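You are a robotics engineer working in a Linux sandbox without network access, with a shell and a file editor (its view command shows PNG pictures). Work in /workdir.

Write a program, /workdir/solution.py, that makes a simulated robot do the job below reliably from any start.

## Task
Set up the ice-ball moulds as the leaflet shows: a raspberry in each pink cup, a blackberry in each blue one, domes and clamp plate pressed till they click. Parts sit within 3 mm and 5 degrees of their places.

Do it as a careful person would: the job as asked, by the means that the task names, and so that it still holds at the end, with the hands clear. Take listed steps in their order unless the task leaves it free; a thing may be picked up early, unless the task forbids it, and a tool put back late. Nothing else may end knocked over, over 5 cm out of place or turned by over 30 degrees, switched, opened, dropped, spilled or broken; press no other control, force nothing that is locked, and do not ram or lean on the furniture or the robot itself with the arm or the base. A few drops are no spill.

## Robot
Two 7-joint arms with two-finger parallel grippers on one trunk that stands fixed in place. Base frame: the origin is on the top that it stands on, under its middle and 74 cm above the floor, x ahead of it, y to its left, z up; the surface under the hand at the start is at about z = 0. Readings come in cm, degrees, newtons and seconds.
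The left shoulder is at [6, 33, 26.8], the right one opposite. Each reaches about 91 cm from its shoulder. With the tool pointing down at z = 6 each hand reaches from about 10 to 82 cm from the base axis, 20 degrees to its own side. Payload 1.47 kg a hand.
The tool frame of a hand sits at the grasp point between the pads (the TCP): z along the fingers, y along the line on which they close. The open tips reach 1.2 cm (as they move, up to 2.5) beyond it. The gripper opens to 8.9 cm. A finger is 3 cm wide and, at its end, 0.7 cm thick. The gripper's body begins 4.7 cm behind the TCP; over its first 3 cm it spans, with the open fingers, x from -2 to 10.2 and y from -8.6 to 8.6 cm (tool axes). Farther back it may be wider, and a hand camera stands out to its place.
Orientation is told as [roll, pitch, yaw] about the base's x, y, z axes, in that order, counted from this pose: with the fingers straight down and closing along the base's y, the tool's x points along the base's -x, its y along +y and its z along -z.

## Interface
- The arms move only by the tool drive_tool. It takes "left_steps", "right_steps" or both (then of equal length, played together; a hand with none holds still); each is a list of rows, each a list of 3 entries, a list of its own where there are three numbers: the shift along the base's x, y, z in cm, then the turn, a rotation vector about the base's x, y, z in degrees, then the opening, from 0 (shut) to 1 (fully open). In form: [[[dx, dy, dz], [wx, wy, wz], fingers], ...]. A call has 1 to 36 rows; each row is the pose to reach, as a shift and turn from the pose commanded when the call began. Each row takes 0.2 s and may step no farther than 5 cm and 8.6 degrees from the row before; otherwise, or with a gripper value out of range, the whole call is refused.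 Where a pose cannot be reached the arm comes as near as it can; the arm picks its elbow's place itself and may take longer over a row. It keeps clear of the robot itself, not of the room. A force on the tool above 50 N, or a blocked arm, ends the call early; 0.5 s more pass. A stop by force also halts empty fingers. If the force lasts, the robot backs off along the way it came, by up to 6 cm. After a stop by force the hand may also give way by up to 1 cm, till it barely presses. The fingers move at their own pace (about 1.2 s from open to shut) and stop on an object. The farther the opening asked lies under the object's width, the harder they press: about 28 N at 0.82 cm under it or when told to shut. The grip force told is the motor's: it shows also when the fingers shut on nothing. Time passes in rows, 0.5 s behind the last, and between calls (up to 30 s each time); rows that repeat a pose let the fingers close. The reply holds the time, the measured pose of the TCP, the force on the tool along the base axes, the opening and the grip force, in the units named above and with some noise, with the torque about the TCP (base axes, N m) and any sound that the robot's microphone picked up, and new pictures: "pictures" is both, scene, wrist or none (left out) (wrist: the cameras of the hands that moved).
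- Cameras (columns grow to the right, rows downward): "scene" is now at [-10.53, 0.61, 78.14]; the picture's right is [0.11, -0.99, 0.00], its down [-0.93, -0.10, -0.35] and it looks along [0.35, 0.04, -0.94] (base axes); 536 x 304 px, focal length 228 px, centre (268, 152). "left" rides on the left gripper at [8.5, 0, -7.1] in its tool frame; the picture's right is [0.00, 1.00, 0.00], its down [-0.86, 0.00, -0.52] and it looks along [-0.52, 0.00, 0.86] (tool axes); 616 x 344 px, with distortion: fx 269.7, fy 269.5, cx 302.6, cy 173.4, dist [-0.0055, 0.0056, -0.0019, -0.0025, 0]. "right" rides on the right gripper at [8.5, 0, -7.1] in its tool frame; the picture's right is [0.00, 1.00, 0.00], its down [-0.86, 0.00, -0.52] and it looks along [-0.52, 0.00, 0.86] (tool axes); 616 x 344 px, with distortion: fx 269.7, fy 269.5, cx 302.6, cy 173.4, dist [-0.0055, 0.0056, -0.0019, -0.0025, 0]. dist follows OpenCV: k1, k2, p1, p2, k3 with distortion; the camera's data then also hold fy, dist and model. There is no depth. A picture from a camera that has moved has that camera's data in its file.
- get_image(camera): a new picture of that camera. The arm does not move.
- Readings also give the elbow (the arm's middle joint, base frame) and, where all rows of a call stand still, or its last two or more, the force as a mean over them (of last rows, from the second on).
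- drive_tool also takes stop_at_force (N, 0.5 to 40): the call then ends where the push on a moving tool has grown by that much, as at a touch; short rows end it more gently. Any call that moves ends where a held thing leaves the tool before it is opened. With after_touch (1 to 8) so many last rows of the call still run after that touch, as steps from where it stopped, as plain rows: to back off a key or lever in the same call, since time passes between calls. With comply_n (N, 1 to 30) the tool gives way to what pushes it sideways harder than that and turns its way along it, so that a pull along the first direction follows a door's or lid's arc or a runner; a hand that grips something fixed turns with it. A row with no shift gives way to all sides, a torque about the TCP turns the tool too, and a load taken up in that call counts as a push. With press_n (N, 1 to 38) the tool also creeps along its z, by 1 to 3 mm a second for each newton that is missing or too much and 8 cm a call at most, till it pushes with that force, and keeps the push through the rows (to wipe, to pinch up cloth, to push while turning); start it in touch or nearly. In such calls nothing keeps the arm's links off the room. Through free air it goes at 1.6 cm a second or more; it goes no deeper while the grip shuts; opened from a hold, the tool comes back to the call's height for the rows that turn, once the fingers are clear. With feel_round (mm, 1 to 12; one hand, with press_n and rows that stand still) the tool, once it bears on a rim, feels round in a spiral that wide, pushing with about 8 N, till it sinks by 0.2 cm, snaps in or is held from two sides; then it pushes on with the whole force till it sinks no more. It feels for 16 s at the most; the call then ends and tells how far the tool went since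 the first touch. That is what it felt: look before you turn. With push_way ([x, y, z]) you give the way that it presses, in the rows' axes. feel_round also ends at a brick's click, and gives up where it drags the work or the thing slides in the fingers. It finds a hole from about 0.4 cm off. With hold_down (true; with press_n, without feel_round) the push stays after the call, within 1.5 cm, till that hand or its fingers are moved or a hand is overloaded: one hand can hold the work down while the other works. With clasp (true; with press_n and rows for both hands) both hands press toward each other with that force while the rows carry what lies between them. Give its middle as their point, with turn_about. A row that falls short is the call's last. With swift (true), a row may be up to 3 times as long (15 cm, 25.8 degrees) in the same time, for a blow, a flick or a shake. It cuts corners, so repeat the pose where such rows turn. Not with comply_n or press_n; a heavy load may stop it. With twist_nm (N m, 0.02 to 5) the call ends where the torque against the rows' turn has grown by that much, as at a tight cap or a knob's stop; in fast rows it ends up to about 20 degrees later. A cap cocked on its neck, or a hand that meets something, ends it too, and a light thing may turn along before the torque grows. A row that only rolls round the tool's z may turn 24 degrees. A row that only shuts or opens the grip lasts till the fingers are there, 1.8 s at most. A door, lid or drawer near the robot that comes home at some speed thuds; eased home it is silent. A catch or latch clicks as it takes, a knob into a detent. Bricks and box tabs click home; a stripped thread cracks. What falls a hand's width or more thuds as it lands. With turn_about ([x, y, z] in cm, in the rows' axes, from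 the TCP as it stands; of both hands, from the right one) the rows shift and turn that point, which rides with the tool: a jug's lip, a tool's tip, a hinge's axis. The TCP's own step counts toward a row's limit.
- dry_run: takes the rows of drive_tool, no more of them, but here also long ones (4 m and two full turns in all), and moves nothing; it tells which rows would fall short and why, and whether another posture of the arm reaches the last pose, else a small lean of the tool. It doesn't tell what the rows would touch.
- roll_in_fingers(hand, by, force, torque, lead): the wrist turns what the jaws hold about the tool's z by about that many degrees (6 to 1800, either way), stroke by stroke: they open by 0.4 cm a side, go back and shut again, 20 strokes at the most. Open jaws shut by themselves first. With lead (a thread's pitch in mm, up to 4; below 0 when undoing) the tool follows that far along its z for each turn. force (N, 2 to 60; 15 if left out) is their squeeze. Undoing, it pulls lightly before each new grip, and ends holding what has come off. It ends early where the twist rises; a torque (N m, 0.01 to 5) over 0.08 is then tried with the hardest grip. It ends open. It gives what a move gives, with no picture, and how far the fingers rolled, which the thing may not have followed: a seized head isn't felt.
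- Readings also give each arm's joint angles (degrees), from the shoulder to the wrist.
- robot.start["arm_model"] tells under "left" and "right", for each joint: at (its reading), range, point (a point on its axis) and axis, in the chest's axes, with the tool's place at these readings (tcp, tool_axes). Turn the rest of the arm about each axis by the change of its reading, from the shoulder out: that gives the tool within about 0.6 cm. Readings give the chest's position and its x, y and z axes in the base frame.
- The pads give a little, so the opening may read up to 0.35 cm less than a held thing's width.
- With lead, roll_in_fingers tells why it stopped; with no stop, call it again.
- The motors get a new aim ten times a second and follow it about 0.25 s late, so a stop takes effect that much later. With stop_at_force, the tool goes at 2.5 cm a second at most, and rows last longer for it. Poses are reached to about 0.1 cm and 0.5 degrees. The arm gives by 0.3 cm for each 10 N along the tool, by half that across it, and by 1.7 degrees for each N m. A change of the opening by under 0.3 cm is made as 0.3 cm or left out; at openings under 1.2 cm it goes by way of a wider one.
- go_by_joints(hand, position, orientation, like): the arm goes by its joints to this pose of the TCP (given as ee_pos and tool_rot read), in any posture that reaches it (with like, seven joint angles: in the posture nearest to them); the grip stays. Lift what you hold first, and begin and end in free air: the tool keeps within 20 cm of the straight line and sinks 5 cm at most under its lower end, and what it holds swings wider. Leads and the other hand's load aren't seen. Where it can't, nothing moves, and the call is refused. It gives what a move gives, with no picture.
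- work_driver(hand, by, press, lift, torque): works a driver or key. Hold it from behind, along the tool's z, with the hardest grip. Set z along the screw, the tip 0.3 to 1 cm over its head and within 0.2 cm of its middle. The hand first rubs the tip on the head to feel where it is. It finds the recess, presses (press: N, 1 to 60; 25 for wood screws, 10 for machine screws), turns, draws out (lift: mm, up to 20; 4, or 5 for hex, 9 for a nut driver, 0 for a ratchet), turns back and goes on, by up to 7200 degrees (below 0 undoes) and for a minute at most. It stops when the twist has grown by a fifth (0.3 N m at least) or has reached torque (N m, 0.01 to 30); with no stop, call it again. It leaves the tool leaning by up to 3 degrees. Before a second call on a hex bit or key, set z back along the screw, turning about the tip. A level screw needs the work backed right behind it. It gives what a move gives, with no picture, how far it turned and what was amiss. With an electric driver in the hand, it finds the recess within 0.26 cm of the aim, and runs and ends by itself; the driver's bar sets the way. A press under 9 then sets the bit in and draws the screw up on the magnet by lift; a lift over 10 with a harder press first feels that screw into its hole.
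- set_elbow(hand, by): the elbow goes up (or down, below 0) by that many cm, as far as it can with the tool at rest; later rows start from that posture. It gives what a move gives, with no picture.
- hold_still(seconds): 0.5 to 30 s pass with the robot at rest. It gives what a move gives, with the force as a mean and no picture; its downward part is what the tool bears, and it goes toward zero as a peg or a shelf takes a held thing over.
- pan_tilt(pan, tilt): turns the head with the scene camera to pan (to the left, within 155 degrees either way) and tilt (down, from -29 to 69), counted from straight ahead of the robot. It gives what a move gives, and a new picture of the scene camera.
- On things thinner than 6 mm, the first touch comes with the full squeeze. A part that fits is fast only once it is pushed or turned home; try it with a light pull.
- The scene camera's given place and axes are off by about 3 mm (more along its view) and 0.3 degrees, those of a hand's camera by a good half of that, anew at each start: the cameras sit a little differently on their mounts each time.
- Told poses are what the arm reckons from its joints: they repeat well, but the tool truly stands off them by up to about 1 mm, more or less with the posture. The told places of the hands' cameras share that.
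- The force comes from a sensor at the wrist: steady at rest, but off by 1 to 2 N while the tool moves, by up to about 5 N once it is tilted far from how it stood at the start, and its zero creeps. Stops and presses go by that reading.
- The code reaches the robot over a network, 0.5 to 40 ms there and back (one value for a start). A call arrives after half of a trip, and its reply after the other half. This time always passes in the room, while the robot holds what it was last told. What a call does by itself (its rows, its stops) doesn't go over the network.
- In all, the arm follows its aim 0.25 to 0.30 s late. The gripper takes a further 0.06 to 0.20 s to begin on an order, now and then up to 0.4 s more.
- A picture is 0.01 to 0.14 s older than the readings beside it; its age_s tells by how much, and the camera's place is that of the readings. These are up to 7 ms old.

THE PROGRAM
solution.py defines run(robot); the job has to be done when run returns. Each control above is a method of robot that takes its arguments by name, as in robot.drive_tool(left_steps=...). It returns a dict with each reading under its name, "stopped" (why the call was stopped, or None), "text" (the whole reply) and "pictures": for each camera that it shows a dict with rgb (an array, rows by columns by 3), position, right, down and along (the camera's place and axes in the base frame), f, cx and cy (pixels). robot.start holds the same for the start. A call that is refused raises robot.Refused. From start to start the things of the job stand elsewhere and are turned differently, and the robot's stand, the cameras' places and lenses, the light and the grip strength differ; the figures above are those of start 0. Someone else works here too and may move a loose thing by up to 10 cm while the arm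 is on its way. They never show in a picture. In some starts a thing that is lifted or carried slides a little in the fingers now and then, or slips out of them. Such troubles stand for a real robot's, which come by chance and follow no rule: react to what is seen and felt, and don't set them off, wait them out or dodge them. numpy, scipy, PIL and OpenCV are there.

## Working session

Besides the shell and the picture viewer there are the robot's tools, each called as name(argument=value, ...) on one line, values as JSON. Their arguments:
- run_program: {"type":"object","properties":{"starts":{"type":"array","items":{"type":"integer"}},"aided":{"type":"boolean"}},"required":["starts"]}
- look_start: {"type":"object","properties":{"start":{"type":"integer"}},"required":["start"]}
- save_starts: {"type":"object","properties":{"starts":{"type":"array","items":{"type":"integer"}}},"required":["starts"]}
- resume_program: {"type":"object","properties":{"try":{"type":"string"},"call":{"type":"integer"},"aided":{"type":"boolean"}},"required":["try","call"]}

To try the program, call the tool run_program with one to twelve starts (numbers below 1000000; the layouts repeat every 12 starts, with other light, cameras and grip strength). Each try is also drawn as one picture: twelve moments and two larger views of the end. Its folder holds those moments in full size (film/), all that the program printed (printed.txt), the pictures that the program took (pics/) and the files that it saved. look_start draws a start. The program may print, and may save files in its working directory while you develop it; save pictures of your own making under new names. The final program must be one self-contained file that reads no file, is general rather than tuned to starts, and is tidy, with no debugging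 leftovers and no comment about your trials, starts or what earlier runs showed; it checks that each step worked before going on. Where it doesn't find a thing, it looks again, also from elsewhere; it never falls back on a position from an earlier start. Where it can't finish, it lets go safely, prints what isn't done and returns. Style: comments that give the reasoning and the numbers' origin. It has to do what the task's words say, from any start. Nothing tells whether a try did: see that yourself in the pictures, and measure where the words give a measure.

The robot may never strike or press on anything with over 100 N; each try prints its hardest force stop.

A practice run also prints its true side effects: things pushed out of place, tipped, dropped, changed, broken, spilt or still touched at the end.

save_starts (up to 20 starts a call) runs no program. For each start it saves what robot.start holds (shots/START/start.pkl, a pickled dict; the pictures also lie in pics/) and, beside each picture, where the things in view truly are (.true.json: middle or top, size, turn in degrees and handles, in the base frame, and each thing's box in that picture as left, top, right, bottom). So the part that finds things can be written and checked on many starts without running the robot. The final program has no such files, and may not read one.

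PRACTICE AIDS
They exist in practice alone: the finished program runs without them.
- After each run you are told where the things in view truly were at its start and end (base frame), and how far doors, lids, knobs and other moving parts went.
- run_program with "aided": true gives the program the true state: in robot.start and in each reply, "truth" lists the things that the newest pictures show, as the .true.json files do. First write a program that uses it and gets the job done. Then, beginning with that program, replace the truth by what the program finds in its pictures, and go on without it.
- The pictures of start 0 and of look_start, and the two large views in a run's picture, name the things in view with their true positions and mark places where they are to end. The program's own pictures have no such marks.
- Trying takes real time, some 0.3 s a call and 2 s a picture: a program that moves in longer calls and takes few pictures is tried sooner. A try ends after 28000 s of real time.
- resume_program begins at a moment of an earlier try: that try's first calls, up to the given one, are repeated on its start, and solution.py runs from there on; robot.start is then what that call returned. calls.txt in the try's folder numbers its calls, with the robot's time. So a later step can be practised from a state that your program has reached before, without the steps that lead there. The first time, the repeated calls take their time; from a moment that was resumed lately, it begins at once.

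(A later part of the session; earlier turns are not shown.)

```bash
cd /workdir; cat src/a_head.py src/b_parts.py src/c_arm.py
```

```text
"""Sets up the ice-ball moulds in the leaflet's order: cups, berries, domes, clamp plate.

The head and hand cameras first map the table.  Each part is then looked at from close by, picked
up, set down by sight and touch, and checked; a step that goes wrong starts over.  Long moves are
planned in joint space, since the robot itself does not keep clear of the room.

Lengths are in cm, angles in degrees, forces in N; places are in the base frame.
"""
from contextlib import suppress
from dataclasses import dataclass, field, replace
from itertools import product

import cv2
import numpy as np
from scipy.ndimage import map_coordinates, maximum_filter
from scipy.optimize import least_squares
from scipy.spatial.transform import Rotation

HANDS = ('left', 'right')
UP = np.array([0.0, 0.0, 1.0])
FINGERS_DOWN = np.diag([-1.0, 1.0, -1.0])   # tool axes at roll = pitch = yaw = 0
FULL_WIDTH = 8.88                           # the gripper's width at opening 1


class Trouble(Exception):
    """A step did not go as planned; the text says what was seen or felt."""


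class Blocked(Trouble):
    """The work cannot be done from this side, but may be from another."""


class Misfit(Blocked):
    """The part does not go in as it is held; it has to be put back and taken anew."""


class NotFound(Trouble):
    """A search of the whole table did not find what is needed."""


def rz(angle):
    """Rotation matrices about z, for one angle or an array of them."""
    c, s = np.cos(np.radians(angle)), np.sin(np.radians(angle))
    o = np.zeros_like(c)
    return np.stack([c, -s, o, s, c, o, o, o, o + 1], -1).reshape(np.shape(c) + (3, 3))


def ry(angle):
    """Rotation matrices about y, for one angle or an array of them."""
    c, s = np.cos(np.radians(angle)), np.sin(np.radians(angle))
    o = np.zeros_like(c)
    return np.stack([c, o, s, o, o + 1, o, -s, o, c], -1).reshape(np.shape(c) + (3, 3))


def turned(vector):
    """The rotation matrix of a rotation vector in degrees."""
    return Rotation.from_rotvec(vector, degrees=True).as_matrix()


def tool_axes(yaw, tilt):
    """Tool axes with a level closing line; a positive tilt raises the camera's side."""
    return rz(yaw) @ ry(tilt) @ FINGERS_DOWN


def heading(vector):
    return np.degrees(np.arctan2(vector[..., 1], vector[..., 0]))


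def wrapped(angle, period=360):
    return (angle + period / 2) % period - period / 2


def length(vector):
    return np.linalg.norm(vector, axis=-1)


def ramp(value, zero, one):
    """0 at `zero`, 1 at `one`, linear between and level outside: a soft threshold."""
    return np.clip((value - zero) / (one - zero), 0, 1)


def lattice(*ranges):
    """All combinations of the given values, one in each row."""
    return np.stack(np.meshgrid(*ranges, indexing='ij'), -1).reshape(-1, len(ranges))


def circle(radius, z, count=48):
    return rz(np.arange(count) * 360 / count) @ np.array([radius, 0, z])


# ---------------------------------------------------------------------------------------------
# The parts.  Sizes were measured in close-up pictures and by touch.  A part's own frame has its
# origin in the middle of its underside.

@dataclass(frozen=True)
class Shape:
    drums: tuple          # (x, y, radius, bottom, top) of drums that together hold the part
    solids: tuple = ()    # drums that lie inside it and so hide what is behind them
    rings: tuple = ()     # (x, y, radius, z) of round edges that show in pictures
    walls: tuple = ()     # (radius, bottom, top) of round walls, whose outline shows
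    lines: tuple = ()     # (from, to) of straight edges, each with a twin at -y
    slab: tuple = ()      # (half side, corner radius, top) of a square base
    spot: tuple = ()      # seen from above: (height, radius inside it, ring of radii outside it)
    patch: tuple = ()     # (height, radius) of a ring on it that shows when it is in its place
    tips: float = 0       # height of the lowest point of the fingers as they hold it
    width: float = 0      # what the gripper then reads
    gape: float = 0       # the opening with which the fingers come down round it
    lean: float = 0       # the tilt that the hand should have at least
    roll: float = 0       # lying on its side: the angle of its axis from the vertical,
    waist: float = 0      # and how far along that axis it is taken


WELLS = 4.3 * np.array([(1, 1), (-1, 1), (-1, -1), (1, -1)])   # also the plate's holes
WELL_FLOOR = 0.4     # the heights at which the parts end: a cup in its well,
BERRY_SEAT = 1.1     # a berry in the cup's bowl,
DOME_SEAT = 3.3      # a dome that has clicked into its cup,
PLATE_SEAT = 6.0     # and the plate on the shoulder of the post
DISH_FLOOR = 0.4
# A berry has to fall the last bit, and the further it falls, the more it rolls.  Upright fingers
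# stop on the ledge in the cup; leaning by 30 degrees or more, their corner fits into the bowl.
LEDGE_REACH, BOWL_REACH = 3.45, 2.8

TRAY = Shape(drums=tuple((x, y, 5.1, 0, 1.5) for x, y in WELLS * 1.1)
             + ((0, 0, 1.05, 0, 6.0), (0, 0, 0.7, 0, 7.1)),
             solids=((0, 0, 1.0, 1.5, 5.95),),
             rings=tuple((x, y, 3.14, 1.52) for x, y in WELLS), slab=(8.79, 3.13, 1.52),
             spot=(1.0, 8.0, 12.0, 14.0))
CUP = Shape(drums=((0, 0, 2.9, 0, 3.6),), solids=((0, 0, 2.85, 0, 3.5),),
            rings=((0, 0, 2.9, 3.55), (0, 0, 2.65, 3.58), (0, 0, 2.9, 0)),
            walls=((2.9, 0.3, 3.3),),
            spot=(1.8, 2.7, 3.9, 4.9), patch=(3.0, 2.5), tips=1.3, width=5.76, gape=7.5)
# A berry's sides are steep up to 1.55.  It is taken high on them, so that it hangs low in the cup.
BERRY = Shape(drums=((0, 0, 1.15, 0, 2.3),),
              spot=(1.15, 0.9, 1.5, 2.1), patch=(1.4, 0.55), tips=1.0, width=2.1, gape=3.7,
              lean=30)
DOME = Shape(drums=((0, 0, 2.8, 0.3, 0.95), (0, 0, 2.4, 0, 1.7), (0, 0, 1.9, 0, 2.7),
                    (0, 0, 1.1, 0, 4.6)),
             solids=((0, 0, 2.45, 0, 0.7), (0, 0, 1.8, 0, 2.6), (0, 0, 1.0, 0, 4.3)),
             rings=((0, 0, 2.82, 0.81), (0, 0, 2.48, 0.92), (0, 0, 1.05, 4.45)),
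             walls=((1.1, 3.0, 4.3),),
             spot=(1.1, 2.5, 3.6, 4.6), patch=(2.4, 1.6), tips=2.85, width=2.17, gape=4.4)
PLATE = Shape(drums=tuple((x, y, 3.4, 0, 0.4) for x, y in WELLS * 0.85) + ((0, 0, 1.4, 0, 3.4),),
              solids=((0, 0, 1.3, 0.4, 3.3),),
              rings=tuple((x, y, 1.28, 0.4) for x, y in WELLS) + ((0, 0, 1.2, 3.4),),
              slab=(6.28, 2.05, 0.4),
              spot=(0.4, 6.0, 8.5, 10.0), patch=(0.4, 4.0), tips=0.75, width=2.79, gape=5.0)
# The fully open fingers, in the tool frame: the tip, the outer side in two steps, and the pad.
FINGERS = Shape(drums=(), lines=(((1.5, 4.68, 1.03), (1.5, 5.15, 1.03)),
                                 ((1.5, 5.24, 0.9), (1.5, 5.24, -0.4)),
                                 ((1.5, 5.33, -0.9), (1.5, 5.33, -2.3)),
                                 ((1.1, 4.455, 1.0), (-0.9, 4.455, 1.0)),
                                 ((-1.5, 4.49, 0.3), (-1.5, 4.49, -1.7))))

# A cup or dome that has fallen over rests on its widest ring, and is taken across that.
ON_SIDE = {CUP: replace(CUP, roll=90, waist=1.8, solids=((0, 0, 2.85, 0.05, 2.9),),
                        rings=CUP.rings + ((0, 0, 2.2, 2.95),)),
           DOME: replace(DOME, roll=117, waist=0.8, width=5.55, gape=7.5,
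                         rings=DOME.rings + ((0, 0, 2.5, -0.02), (0, 0, 1.85, 2.7)))}

SHAPES = {'tray': TRAY, 'pink cup': CUP, 'blue cup': CUP, 'raspberry': BERRY,
          'blackberry': BERRY, 'dome': DOME, 'clamp plate': PLATE, 'fingers': FINGERS}
COUNTS = {'tray': 1, 'pink cup': 2, 'blue cup': 2, 'raspberry': 2, 'blackberry': 2, 'dome': 4,
          'clamp plate': 1}


def drum_hull(drum):
    x, y, radius, bottom, top = drum
    return np.vstack([circle(radius, bottom, 16), circle(radius, top, 16)]) + (x, y, 0)


@dataclass(eq=False)
class Thing:
    """A part and its pose."""
    kind: str
    place: np.ndarray
    axes: np.ndarray = field(default_factory=lambda: np.eye(3))
    score: float = 1.0      # how clearly it showed, 0 to 1
    doubt: float = 0.1      # how far off its place may be
    perched: bool = False   # whether it has fallen onto the tray or the plate,
    toppled: bool = False   # or over

    @property
    def shape(self):
        return ON_SIDE[SHAPES[self.kind]] if self.toppled else SHAPES[self.kind]

    @property
    def yaw(self):
        return heading(self.axes[:, 1]) - 90

    @property
    def middle(self):
        return self.place + self.shape.spot[0] * self.axes[:, 2]

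    def moved(self, place, axes=None):
        return replace(self, place=place, axes=self.axes if axes is None else axes)

    def upright(self):
        """The part as it would stand here."""
        place = self.middle * (1, 1, 0)
        return replace(self, place=place, axes=np.eye(3), toppled=False) if self.toppled else self

    def on_side(self, yaw):
        """The part as it would lie here with its top toward that side."""
        shape = ON_SIDE[SHAPES[self.kind]]
        axes = rz(yaw) @ ry(shape.roll)
        place = np.r_[(self.middle - shape.spot[0] * axes[:, 2])[:2], 2.92]
        return replace(self, place=place, axes=axes, toppled=True)

    def drums(self, which):
        if self.toppled:   # one drum round it all
            return [np.r_[self.middle[:2], 3.4, 0, 5.8]] * (which == 'drums')
        drums = np.array(getattr(self.shape, which), float).reshape(-1, 5)
        drums[:, :2] = drums[:, :2] @ self.axes[:2, :2].T + self.place[:2]
        drums[:, 3:] += self.place[2]
        return list(drums)

    def hulls(self):
        """Corner points of the convex pieces that make up the part."""
        shape = self.shape
        if shape is BERRY:
            pieces = [np.vstack([circle(1.12 * np.cos(a), 1.15 + 1.15 * np.sin(a), 12)
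                                 for a in np.radians([-90, -55, -20, 20, 55, 90])])]
        else:
            pieces = [drum_hull(drum) for drum in shape.drums[4 * bool(shape.slab):]]
        if shape.slab:
            half, corner, top = shape.slab
            pieces.append(np.vstack([drum_hull((x, y, corner, 0, top))
                                     for x, y in np.sign(WELLS) * (half - corner)]))
        return [piece @ self.axes.T + self.place for piece in pieces]

    def outline(self, eye):
        """Points on the edges that the eye may see, and the edges' directions there."""
        shape, eye = self.shape, (eye - self.place) @ self.axes
        points, along = [], []
        for x, y, radius, z in shape.rings:
            ring = circle(radius, 0, int(16 + 12 * radius))
            points.append(ring + (x, y, z))
            along.append(np.cross(UP, ring) / radius)
        for radius, bottom, top in shape.walls:
            aside = np.degrees(np.arccos(min(1, radius / length(eye[:2]))))
            for spoke in rz(heading(eye) + np.array([-aside, aside]))[..., 0]:
                points.append(radius * spoke + np.outer(np.arange(bottom, top, 0.3), UP))
                along.append(np.tile(UP, (len(points[-1]), 1)))
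        for ends in shape.lines:
            for start, end in (np.array(ends), np.multiply(ends, (1, -1, 1))):
                points.append(np.linspace(start, end, 8))
                along.append(np.tile((end - start) / length(end - start), (8, 1)))
        if shape is BERRY:
            frame = np.linalg.svd((eye - 1.15 * UP)[None])[2][[1, 2, 0]]
            points.append(circle(1.08, 0.08, 36) @ frame + 1.15 * UP)
            along.append(np.cross(UP, circle(1, 0, 36)) @ frame)
        if shape.slab:
            half, corner, top = shape.slab
            steps = np.arange(corner - half, half - corner, 0.4)
            arc = circle(1, 0, 40)[1:10]
            side = np.vstack([np.c_[0 * steps + half, steps, 0 * steps],
                              corner * arc + (half - corner, half - corner, 0)])
            outward = np.vstack([np.tile((1, 0, 0), (len(steps), 1)), arc])
            for quarter in rz(np.arange(4) * 90.0):
                edge, normal = side @ quarter.T, outward @ quarter.T
                # The foot of a side shows only where that side faces the eye.
                facing = ((eye - edge) * normal).sum(-1) > 0.15 * length(eye - edge)
                points += [edge + top * UP, edge[facing]]
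                along += [np.cross(UP, normal), np.cross(UP, normal[facing])]
        return np.vstack(points) @ self.axes.T + self.place, np.vstack(along) @ self.axes.T


def in_frame(thing, place, axes):
    """The thing with its pose given in another frame."""
    return thing.moved((thing.place - place) @ axes, axes.T @ thing.axes)


def from_frame(thing, place, axes):
    return thing.moved(place + axes @ thing.place, axes @ thing.axes)


def drums_of(things, which='drums'):
    return [drum for thing in things for drum in thing.drums(which)]


def hulls_of(things):
    return [hull for thing in things for hull in thing.hulls()]


# ---------------------------------------------------------------------------------------------
# The arms.  For clearance, all that moves is a set of balls (x, y, z, radius) and all that stands
# is a set of upright drums (x, y, radius, bottom, top).  Sizes were measured in pictures.

# Shoulder to elbow, elbow to wrist and wrist to TCP with all joints at zero (from arm_model).
UPPER_ARM = np.array([5.25, 0, 29.3])
FOREARM = np.array([-7.75, 0, 34.25])
WRIST = np.array([-7.6, 0, 24.7])

# The right arm's links, each in the frame after its joint; the left arm is the mirror image.
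LINK_BALLS = [
    [(0, 0, z, 5.0) for z in (-22, -18, -13.5, -9, -4.5, 0)],
    [(0, 7, 0, 5.0), (0, 8, 6, 4.8), (0, 7, 12, 4.8), (0, 4, 15.5, 4.9), (0, 0, 15, 4.8),
     (0, 0, 19, 4.8)],
    [(-5.25, 0, -7, 4.6), (-3, 0, -3, 4.8), (0, 0.5, 0, 5.2)],
    [(0, -7.5, 0, 4.8), (-4, -7.5, 4, 4.8), (-7.75, -6.5, 8, 4.8), (-7.75, -1, 11, 4.6),
     (-7.75, 0, 15, 4.4), (-7.75, 0, 20, 4.2)],
    [(0, 0, -11, 4.2), (0, -4, -8, 3.8), (0, -6, -4, 3.5), (0, -5, 0, 3.8)],
    [(0, 0, 0, 4.2), (-4, 1, -2, 4.2), (-7.6, 0, -3, 4.2), (-7.6, 0, 3, 4.2), (-7.6, 0, 8, 4.0)]]

# Gripper body, the box on its back, the camera and its strut, in the tool frame.
HAND_BALLS = [(0, -2.8, -7, 2.5), (0, 0, -7, 2.4), (0, 2.8, -7, 2.5), (0, -1.8, -10.5, 3.4),
              (0, 1.8, -10.5, 3.4), (0, 0, -13.5, 3.9), (-3.8, 0, -9.2, 2.3),
              (5.8, 0, -11, 1.8), (9.2, 0, -8.1, 2.2)]

# The head's mast: foot, flat bracket with a disc at its rear, and the pole that leans back.
MAST = ([(0, 0, 5, 0, 7), (0, 0, 3, 7, 10.5), (-8.5, 0, 3.5, 8.5, 10.5)]
        + [(x, 0, 2.9, 8.5, 10.5) for x in (-5.5, -2.8, 2.5, 4.8)]
        + [(-0.25 * (z - 10), 0, 2.7, z - 2, z + 2) for z in range(12, 72, 4)]
        + [(-15, 0, 9, 70, 86)])

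# Joints 2 to 6 with the arm drawn in to within 26 cm of its column.
TUCKED = (-50, 0, 115, 0, 120)


def tip_reach(width):
    """How far the finger tips stand beyond the TCP: they swing on links 5.5 cm long."""
    return np.sqrt(5.5 ** 2 - (width / 2 - 0.9) ** 2) - 3.0


def finger_balls(width):
    """A finger is 3 wide, 0.7 thick at the tip and 1.25 behind it; the knuckle bulges out."""
    y, z, knuckle = width / 2, tip_reach(width), 4.3 + 0.33 * width
    one = np.array([(x, y + 0.35, z - 0.35, 0.35) for x in (-1.2, 0, 1.2)]
                   + [(x, y + 0.62, z - back, 0.65) for x in (-0.9, 0.9) for back in (1.7, 3)]
                   + [(0, y + 1.2, z - 4.6, 1.3), (0, (y + 1.2 + knuckle) / 2, z - 6, 1.4),
                      (0, knuckle, z - 7.4, 1.5)])
    return np.vstack([one, one * [1, -1, 1, 1]])


class Arm:
    """Kinematics of one arm; every method also takes arrays of postures."""

    def __init__(self, start, name):
        model = start['arm_model'][name]
        side = np.sign(model['axis'][0][2])
        self.name = name
        self.shoulder = np.add(model['point'][0], start['chest position'])
        self.sign = np.array([side, 1, side, 1, side, 1, side])
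        self.low, self.high = np.array(model['range'], float).T
        self.low[1] = -60   # go_by_joints leans the upper arm no further back, whatever its range
        self.links = [np.array(balls, float) * [1, side, 1, 1] for balls in LINK_BALLS]
        # The flange that the arm stands on, and the plugs behind it.
        x, y = self.shoulder[:2]
        self.foot = [(x, y, 6.4, 0, 1.5), (x - 6.5, y, 3, 0, 6)]

    def frames(self, q):
        """Origins and axes after each joint; the last frame is the tool's."""
        q = np.asarray(q, float) * self.sign
        axes = [rz(q[..., 0])]
        for joint in range(1, 7):
            axes.append(axes[-1] @ (ry if joint % 2 else rz)(q[..., joint]))
        axes[6] = axes[6] * [-1, -1, 1]
        elbow = self.shoulder + axes[2] @ UPPER_ARM
        wrist = elbow + axes[3] @ FOREARM
        shoulder = np.broadcast_to(self.shoulder, elbow.shape)
        return [shoulder, shoulder, elbow, elbow, wrist, wrist, wrist + axes[5] @ WRIST], axes

    def tool(self, q):
        origins, axes = self.frames(q)
        return origins[6], axes[6]

    def centres(self, q, on_tool):
        """Centres of the links' balls, followed by those of the given balls on the tool."""
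        origins, axes = self.frames(q)
        return np.concatenate([origin[..., None, :] + balls[:, :3] @ np.swapaxes(frame, -1, -2)
                               for origin, frame, balls
                               in zip(origins, axes, self.links + [on_tool])], -2)

    def balls(self, q, width):
        on_tool = np.vstack([HAND_BALLS, finger_balls(width)])
        return np.c_[self.centres(q, on_tool), np.vstack(self.links + [on_tool])[:, 3]]

    def solve(self, q, place, axes, rounds=8):
        """The postures next to q that reach the poses (damped least squares), and which do."""
        lever = 25.0   # weighs 25 cm like one radian
        for step in range(rounds + 1):
            origins, frames = self.frames(q)
            twist = np.cross(frames[6], axes, axis=-2).sum(-1) / 2
            error = np.concatenate([(place - origins[6]) / lever, twist], -1)
            if step == rounds:
                aligned = (frames[6] * axes).sum((-1, -2)) > 2.9
                return q, aligned & (length(error) < 0.003)
            spins = [frames[j][..., 1 if j % 2 else 2] * self.sign[j] for j in range(7)]
            columns = np.stack([np.concatenate([np.cross(spin, origins[6] - origin) / lever,
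                                                spin], -1)
                                for spin, origin in zip(spins, origins)], -1)
            rows = np.swapaxes(columns, -1, -2)
            change = rows @ np.linalg.solve(columns @ rows + 0.002 * np.eye(6), error[..., None])
            change = np.degrees(change[..., 0])
            change /= np.maximum(1, np.abs(change).max(-1, keepdims=True) / 25)
            q = np.clip(q + change, self.low + 5, self.high - 5)

    def postures(self, places, axes):
        """Several postures for each pose: elbow up or to either side, wrist plain or flipped.

        Returns the postures and, for each, the number of its pose.
        """
        seeds = [(0, 10, 0, 110, 0, 60, 0)]
        for s in (1, -1):
            seeds += [(35 * s, 20, -40 * s, 110, 15 * s, 60, 0),
                      (70 * s, 45, -80 * s, 120, 50 * s, 70, 0),
                      (25 * s, 50, -30 * s, 155, 130 * s, -40, 0),
                      (0, 40, 0, 160, 160 * s, -25, 0)]
        index = np.repeat(np.arange(len(places)), len(seeds))
        places, axes = places[index], axes[index]
        q = np.tile(np.array(seeds, float), (len(index) // len(seeds), 1))
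        q[:, 0] += heading(places - 20 * axes[..., 2] - self.shoulder)
        q *= self.sign
        roll = heading((axes[:, None, :, 0] @ self.tool(q)[1])[:, 0])
        q[:, 6] = roll * self.sign[6]
        q, reached = self.solve(q, places, axes, 20)
        return q[reached], index[reached]

    def strain(self, q):
        """A cost that is least for the upright elbow and mid-range joints, which the arm keeps."""
        spare = np.minimum(q - self.low, self.high - q)
        return (np.abs(q[..., 2]) / 60 + np.abs(q[..., 4]) / 60 + (q[..., 6] / 130) ** 2
                + 3 * (ramp(spare, 30, 5) ** 2).sum(-1))


def drum_gaps(points, drums):
    """Distance from each point to the nearest drum; below zero inside one."""
    drums = np.asarray(drums, np.float32)
    x, y, z = (points[..., k, None] for k in range(3))
    out = np.hypot(x - drums[:, 0], y - drums[:, 1]) - drums[:, 2]
    over = np.maximum(z - drums[:, 4], drums[:, 3] - z)
    return (np.hypot(np.maximum(out, 0), np.maximum(over, 0))
            + np.minimum(np.maximum(out, over), 0)).min(-1)


def ball_gaps(points, centres, radii):
    """Distances from each point to each ball."""
    square = ((points ** 2).sum(-1)[..., :, None] + (centres ** 2).sum(-1)[..., None, :]
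              - 2 * points @ np.swapaxes(centres, -1, -2))
    return np.sqrt(np.maximum(square, 0)) - radii


def travel(a, b):
    """How far apart two postures are; the joints near the hand count for less."""
    return length((a - b) * np.array([1, 1, 0.8, 0.8, 0.5, 0.5, 0.35]))


class Space:
    """The free room of one arm, with a given opening and load, while the other stands still."""

    ROBOT_MARGIN = 0.8   # extra room towards the robot's own parts, which it will not come near

    def __init__(self, arm, other_balls, room, drums, width, load, floor, shunned):
        """Hand and load stay above `floor`; the load also keeps out of the `shunned` drums."""
        self.arm, self.room, self.drums, self.shunned = arm, room, drums, shunned
        self.other = other_balls.astype(np.float32)
        groups = arm.links + [np.array(HAND_BALLS), finger_balls(width),
                              np.reshape(load, (-1, 4))]
        self.on_tool = np.vstack(groups[6:])
        group = np.repeat(np.arange(9), [len(balls) for balls in groups])
        self.radii = np.vstack(groups)[:, 3].astype(np.float32)
        # The links' places are known to a centimetre or so, the fingers' to a millimetre.
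        margin = np.array([0] + [1.2] * 5 + [0.6, 0.2, 0.2])[group]
        self.floor = np.array([1.4] * 6 + [max(floor, 1.4), floor, floor])[group]
        self.loaded = group == 8
        # The column only spins.  Balls can meet when three joints or more lie between them.
        self.moving, self.inner = group > 0, group < 4
        self.apart = np.where(np.minimum(group, 6)[:, None] - group[self.inner] >= 3, 0.0, 99)
        self.apart[:, group[self.inner] == 0] -= 2.3   # the robot gives the column a wider berth
        self.padded = self.radii + margin

    def slack(self, q):
        """The least clearance beyond the margins, for each posture."""
        points = self.arm.centres(q, self.on_tool).astype(np.float32)
        own = ball_gaps(points, points[..., self.inner, :], self.radii[self.inner]) + self.apart
        other = ball_gaps(points, self.other[:, :3], self.other[:, 3])
        robot = np.minimum(np.minimum(own.min(-1), other.min(-1)), drum_gaps(points, MAST))
        gaps = np.minimum.reduce([robot - self.ROBOT_MARGIN, points[..., 2] - self.floor,
                                  drum_gaps(points, self.drums), self.room.gaps(points)])
        if len(self.shunned):
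            gaps[..., self.loaded] = np.minimum(
                gaps[..., self.loaded], drum_gaps(points[..., self.loaded, :], self.shunned))
        return (gaps - self.padded)[..., self.moving].min(-1)


class Route:
    """The search for free, straight joint lines that lead from one posture to another."""

    def __init__(self, space, start, goal, random, refused):
        self.space, self.random, self.refused = space, random, refused
        self.ends = np.array([start, goal])
        self.at_ends = space.slack(self.ends)

    def advance(self, a, b, spare=0.7):
        """How far the line from a to b is free, as a share of it."""
        if any(travel(a, p) + travel(b, q) < 12 or travel(a, q) + travel(b, p) < 12
               for p, q in self.refused):
            return 0
        line = np.linspace(a, b, int(travel(a, b) / 1.5) + 3)
        # Some room to `spare` beyond the margins is asked for, except close to a tight end.
        asked = (self.at_ends - 0.15 + 0.04 * travel(line[:, None], self.ends)).min(-1)
        free = self.space.slack(line) >= np.minimum(asked, spare)
        return 1 if free.all() else 0.7 * free.argmin() / len(line)

    def within_range(self, posture):
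        return np.clip(posture, self.space.arm.low + 8, self.space.arm.high - 8)

    def grow(self, tree, aim):
        """Adds a branch that goes toward the aim while it can; returns whether it got there."""
        branch = min(tree, key=lambda branch: travel(branch[-1], aim))
        share = self.advance(branch[-1], aim)
        if share == 1 or share * travel(branch[-1], aim) > 5:
            tree.append(branch + [branch[-1] + share * (aim - branch[-1])])
        return share == 1

    def search(self):
        """Grows a tree of free lines from either end until the two meet, then cuts corners."""
        (start, goal), random = self.ends, self.random
        if self.advance(start, goal) == 1:
            return [start, goal]
        trees = [[start]], [[goal]]
        for count in range(500):
            # Aims lie ever wider about the direct line, with the upper arm drawn back, which
            # lifts the hand; the wrist makes up for that, so that a load stays about level.
            # Some are tucked in: so the arm can swing past anything.
            spread = min(3 + count / 4, 45)
            line = start + np.clip(random.uniform(-0.3, 1.3), 0, 1) * (goal - start)
            aim = line + random.normal(0, spread, 7) * (1, 1, 0.3, 1, 0.2, 0.2, 1)
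            aim[1] = max(aim[1] - random.uniform(0, 2 * spread), TUCKED[0])
            aim[5] -= (aim - line)[[1, 3]].sum() * np.cos(np.radians(aim[4]))
            if count > 40 and random.random() < 0.3:
                aim[1:6] = TUCKED
            one, other = trees[::1 if count % 2 else -1]
            size = len(one)
            self.grow(one, self.within_range(aim))
            if len(one) > size and self.grow(other, one[-1][-1]):
                ahead, path = trees[0][-1] + trees[1][-1][-2::-1], [start]
                while len(ahead) > 1:
                    ahead = ahead[next(k for k in range(len(ahead) - 1, 0, -1)
                                       if k == 1 or self.advance(ahead[0], ahead[k]) == 1):]
                    path.append(ahead[0])
                return path
        return None

    def peril(self, path):
        """The length of the tool's way, weighed by how high and how tilted a load is on it."""
        path = np.array(path)
        places, axes = self.space.arm.tool(np.linspace(path[:-1], path[1:], 8, axis=1))
        tilts = np.degrees(np.arccos(np.minimum(axes[..., 2, :] @ axes[0, 0, 2], 1)))
        return (length(np.diff(places, axis=1)) * (places[..., 2] + tilts / 4)[:, 1:]).sum()

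    def lowered(self, path):
        """Bends a path by trial and error, so that a load that slips does not fall far."""
        if self.peril(path) < 1200:
            return path
        if len(path) == 2:
            path = [path[0], self.ends.mean(0), path[1]]
        least = self.peril(path)
        for _ in range(700):
            k = self.random.integers(1, len(path) - 1)
            pull = self.random.uniform(0, 0.3) * ((path[k - 1] + path[k + 1]) / 2 - path[k])
            trial = self.within_range(path[k] + pull + self.random.normal(0, 5, 7))
            peril = self.peril(path[:k] + [trial] + path[k + 1:])
            if peril < least - 5 and all(self.advance(path[k + side], trial, 1.5) == 1
                                         for side in (-1, 1)):
                path[k], least = trial, peril
        return path

    def postures(self):
        """The postures to pass after the start, or None."""
        path = self.search()
        return path and (self.lowered(path) if self.space.loaded.any() else path)[1:]
```

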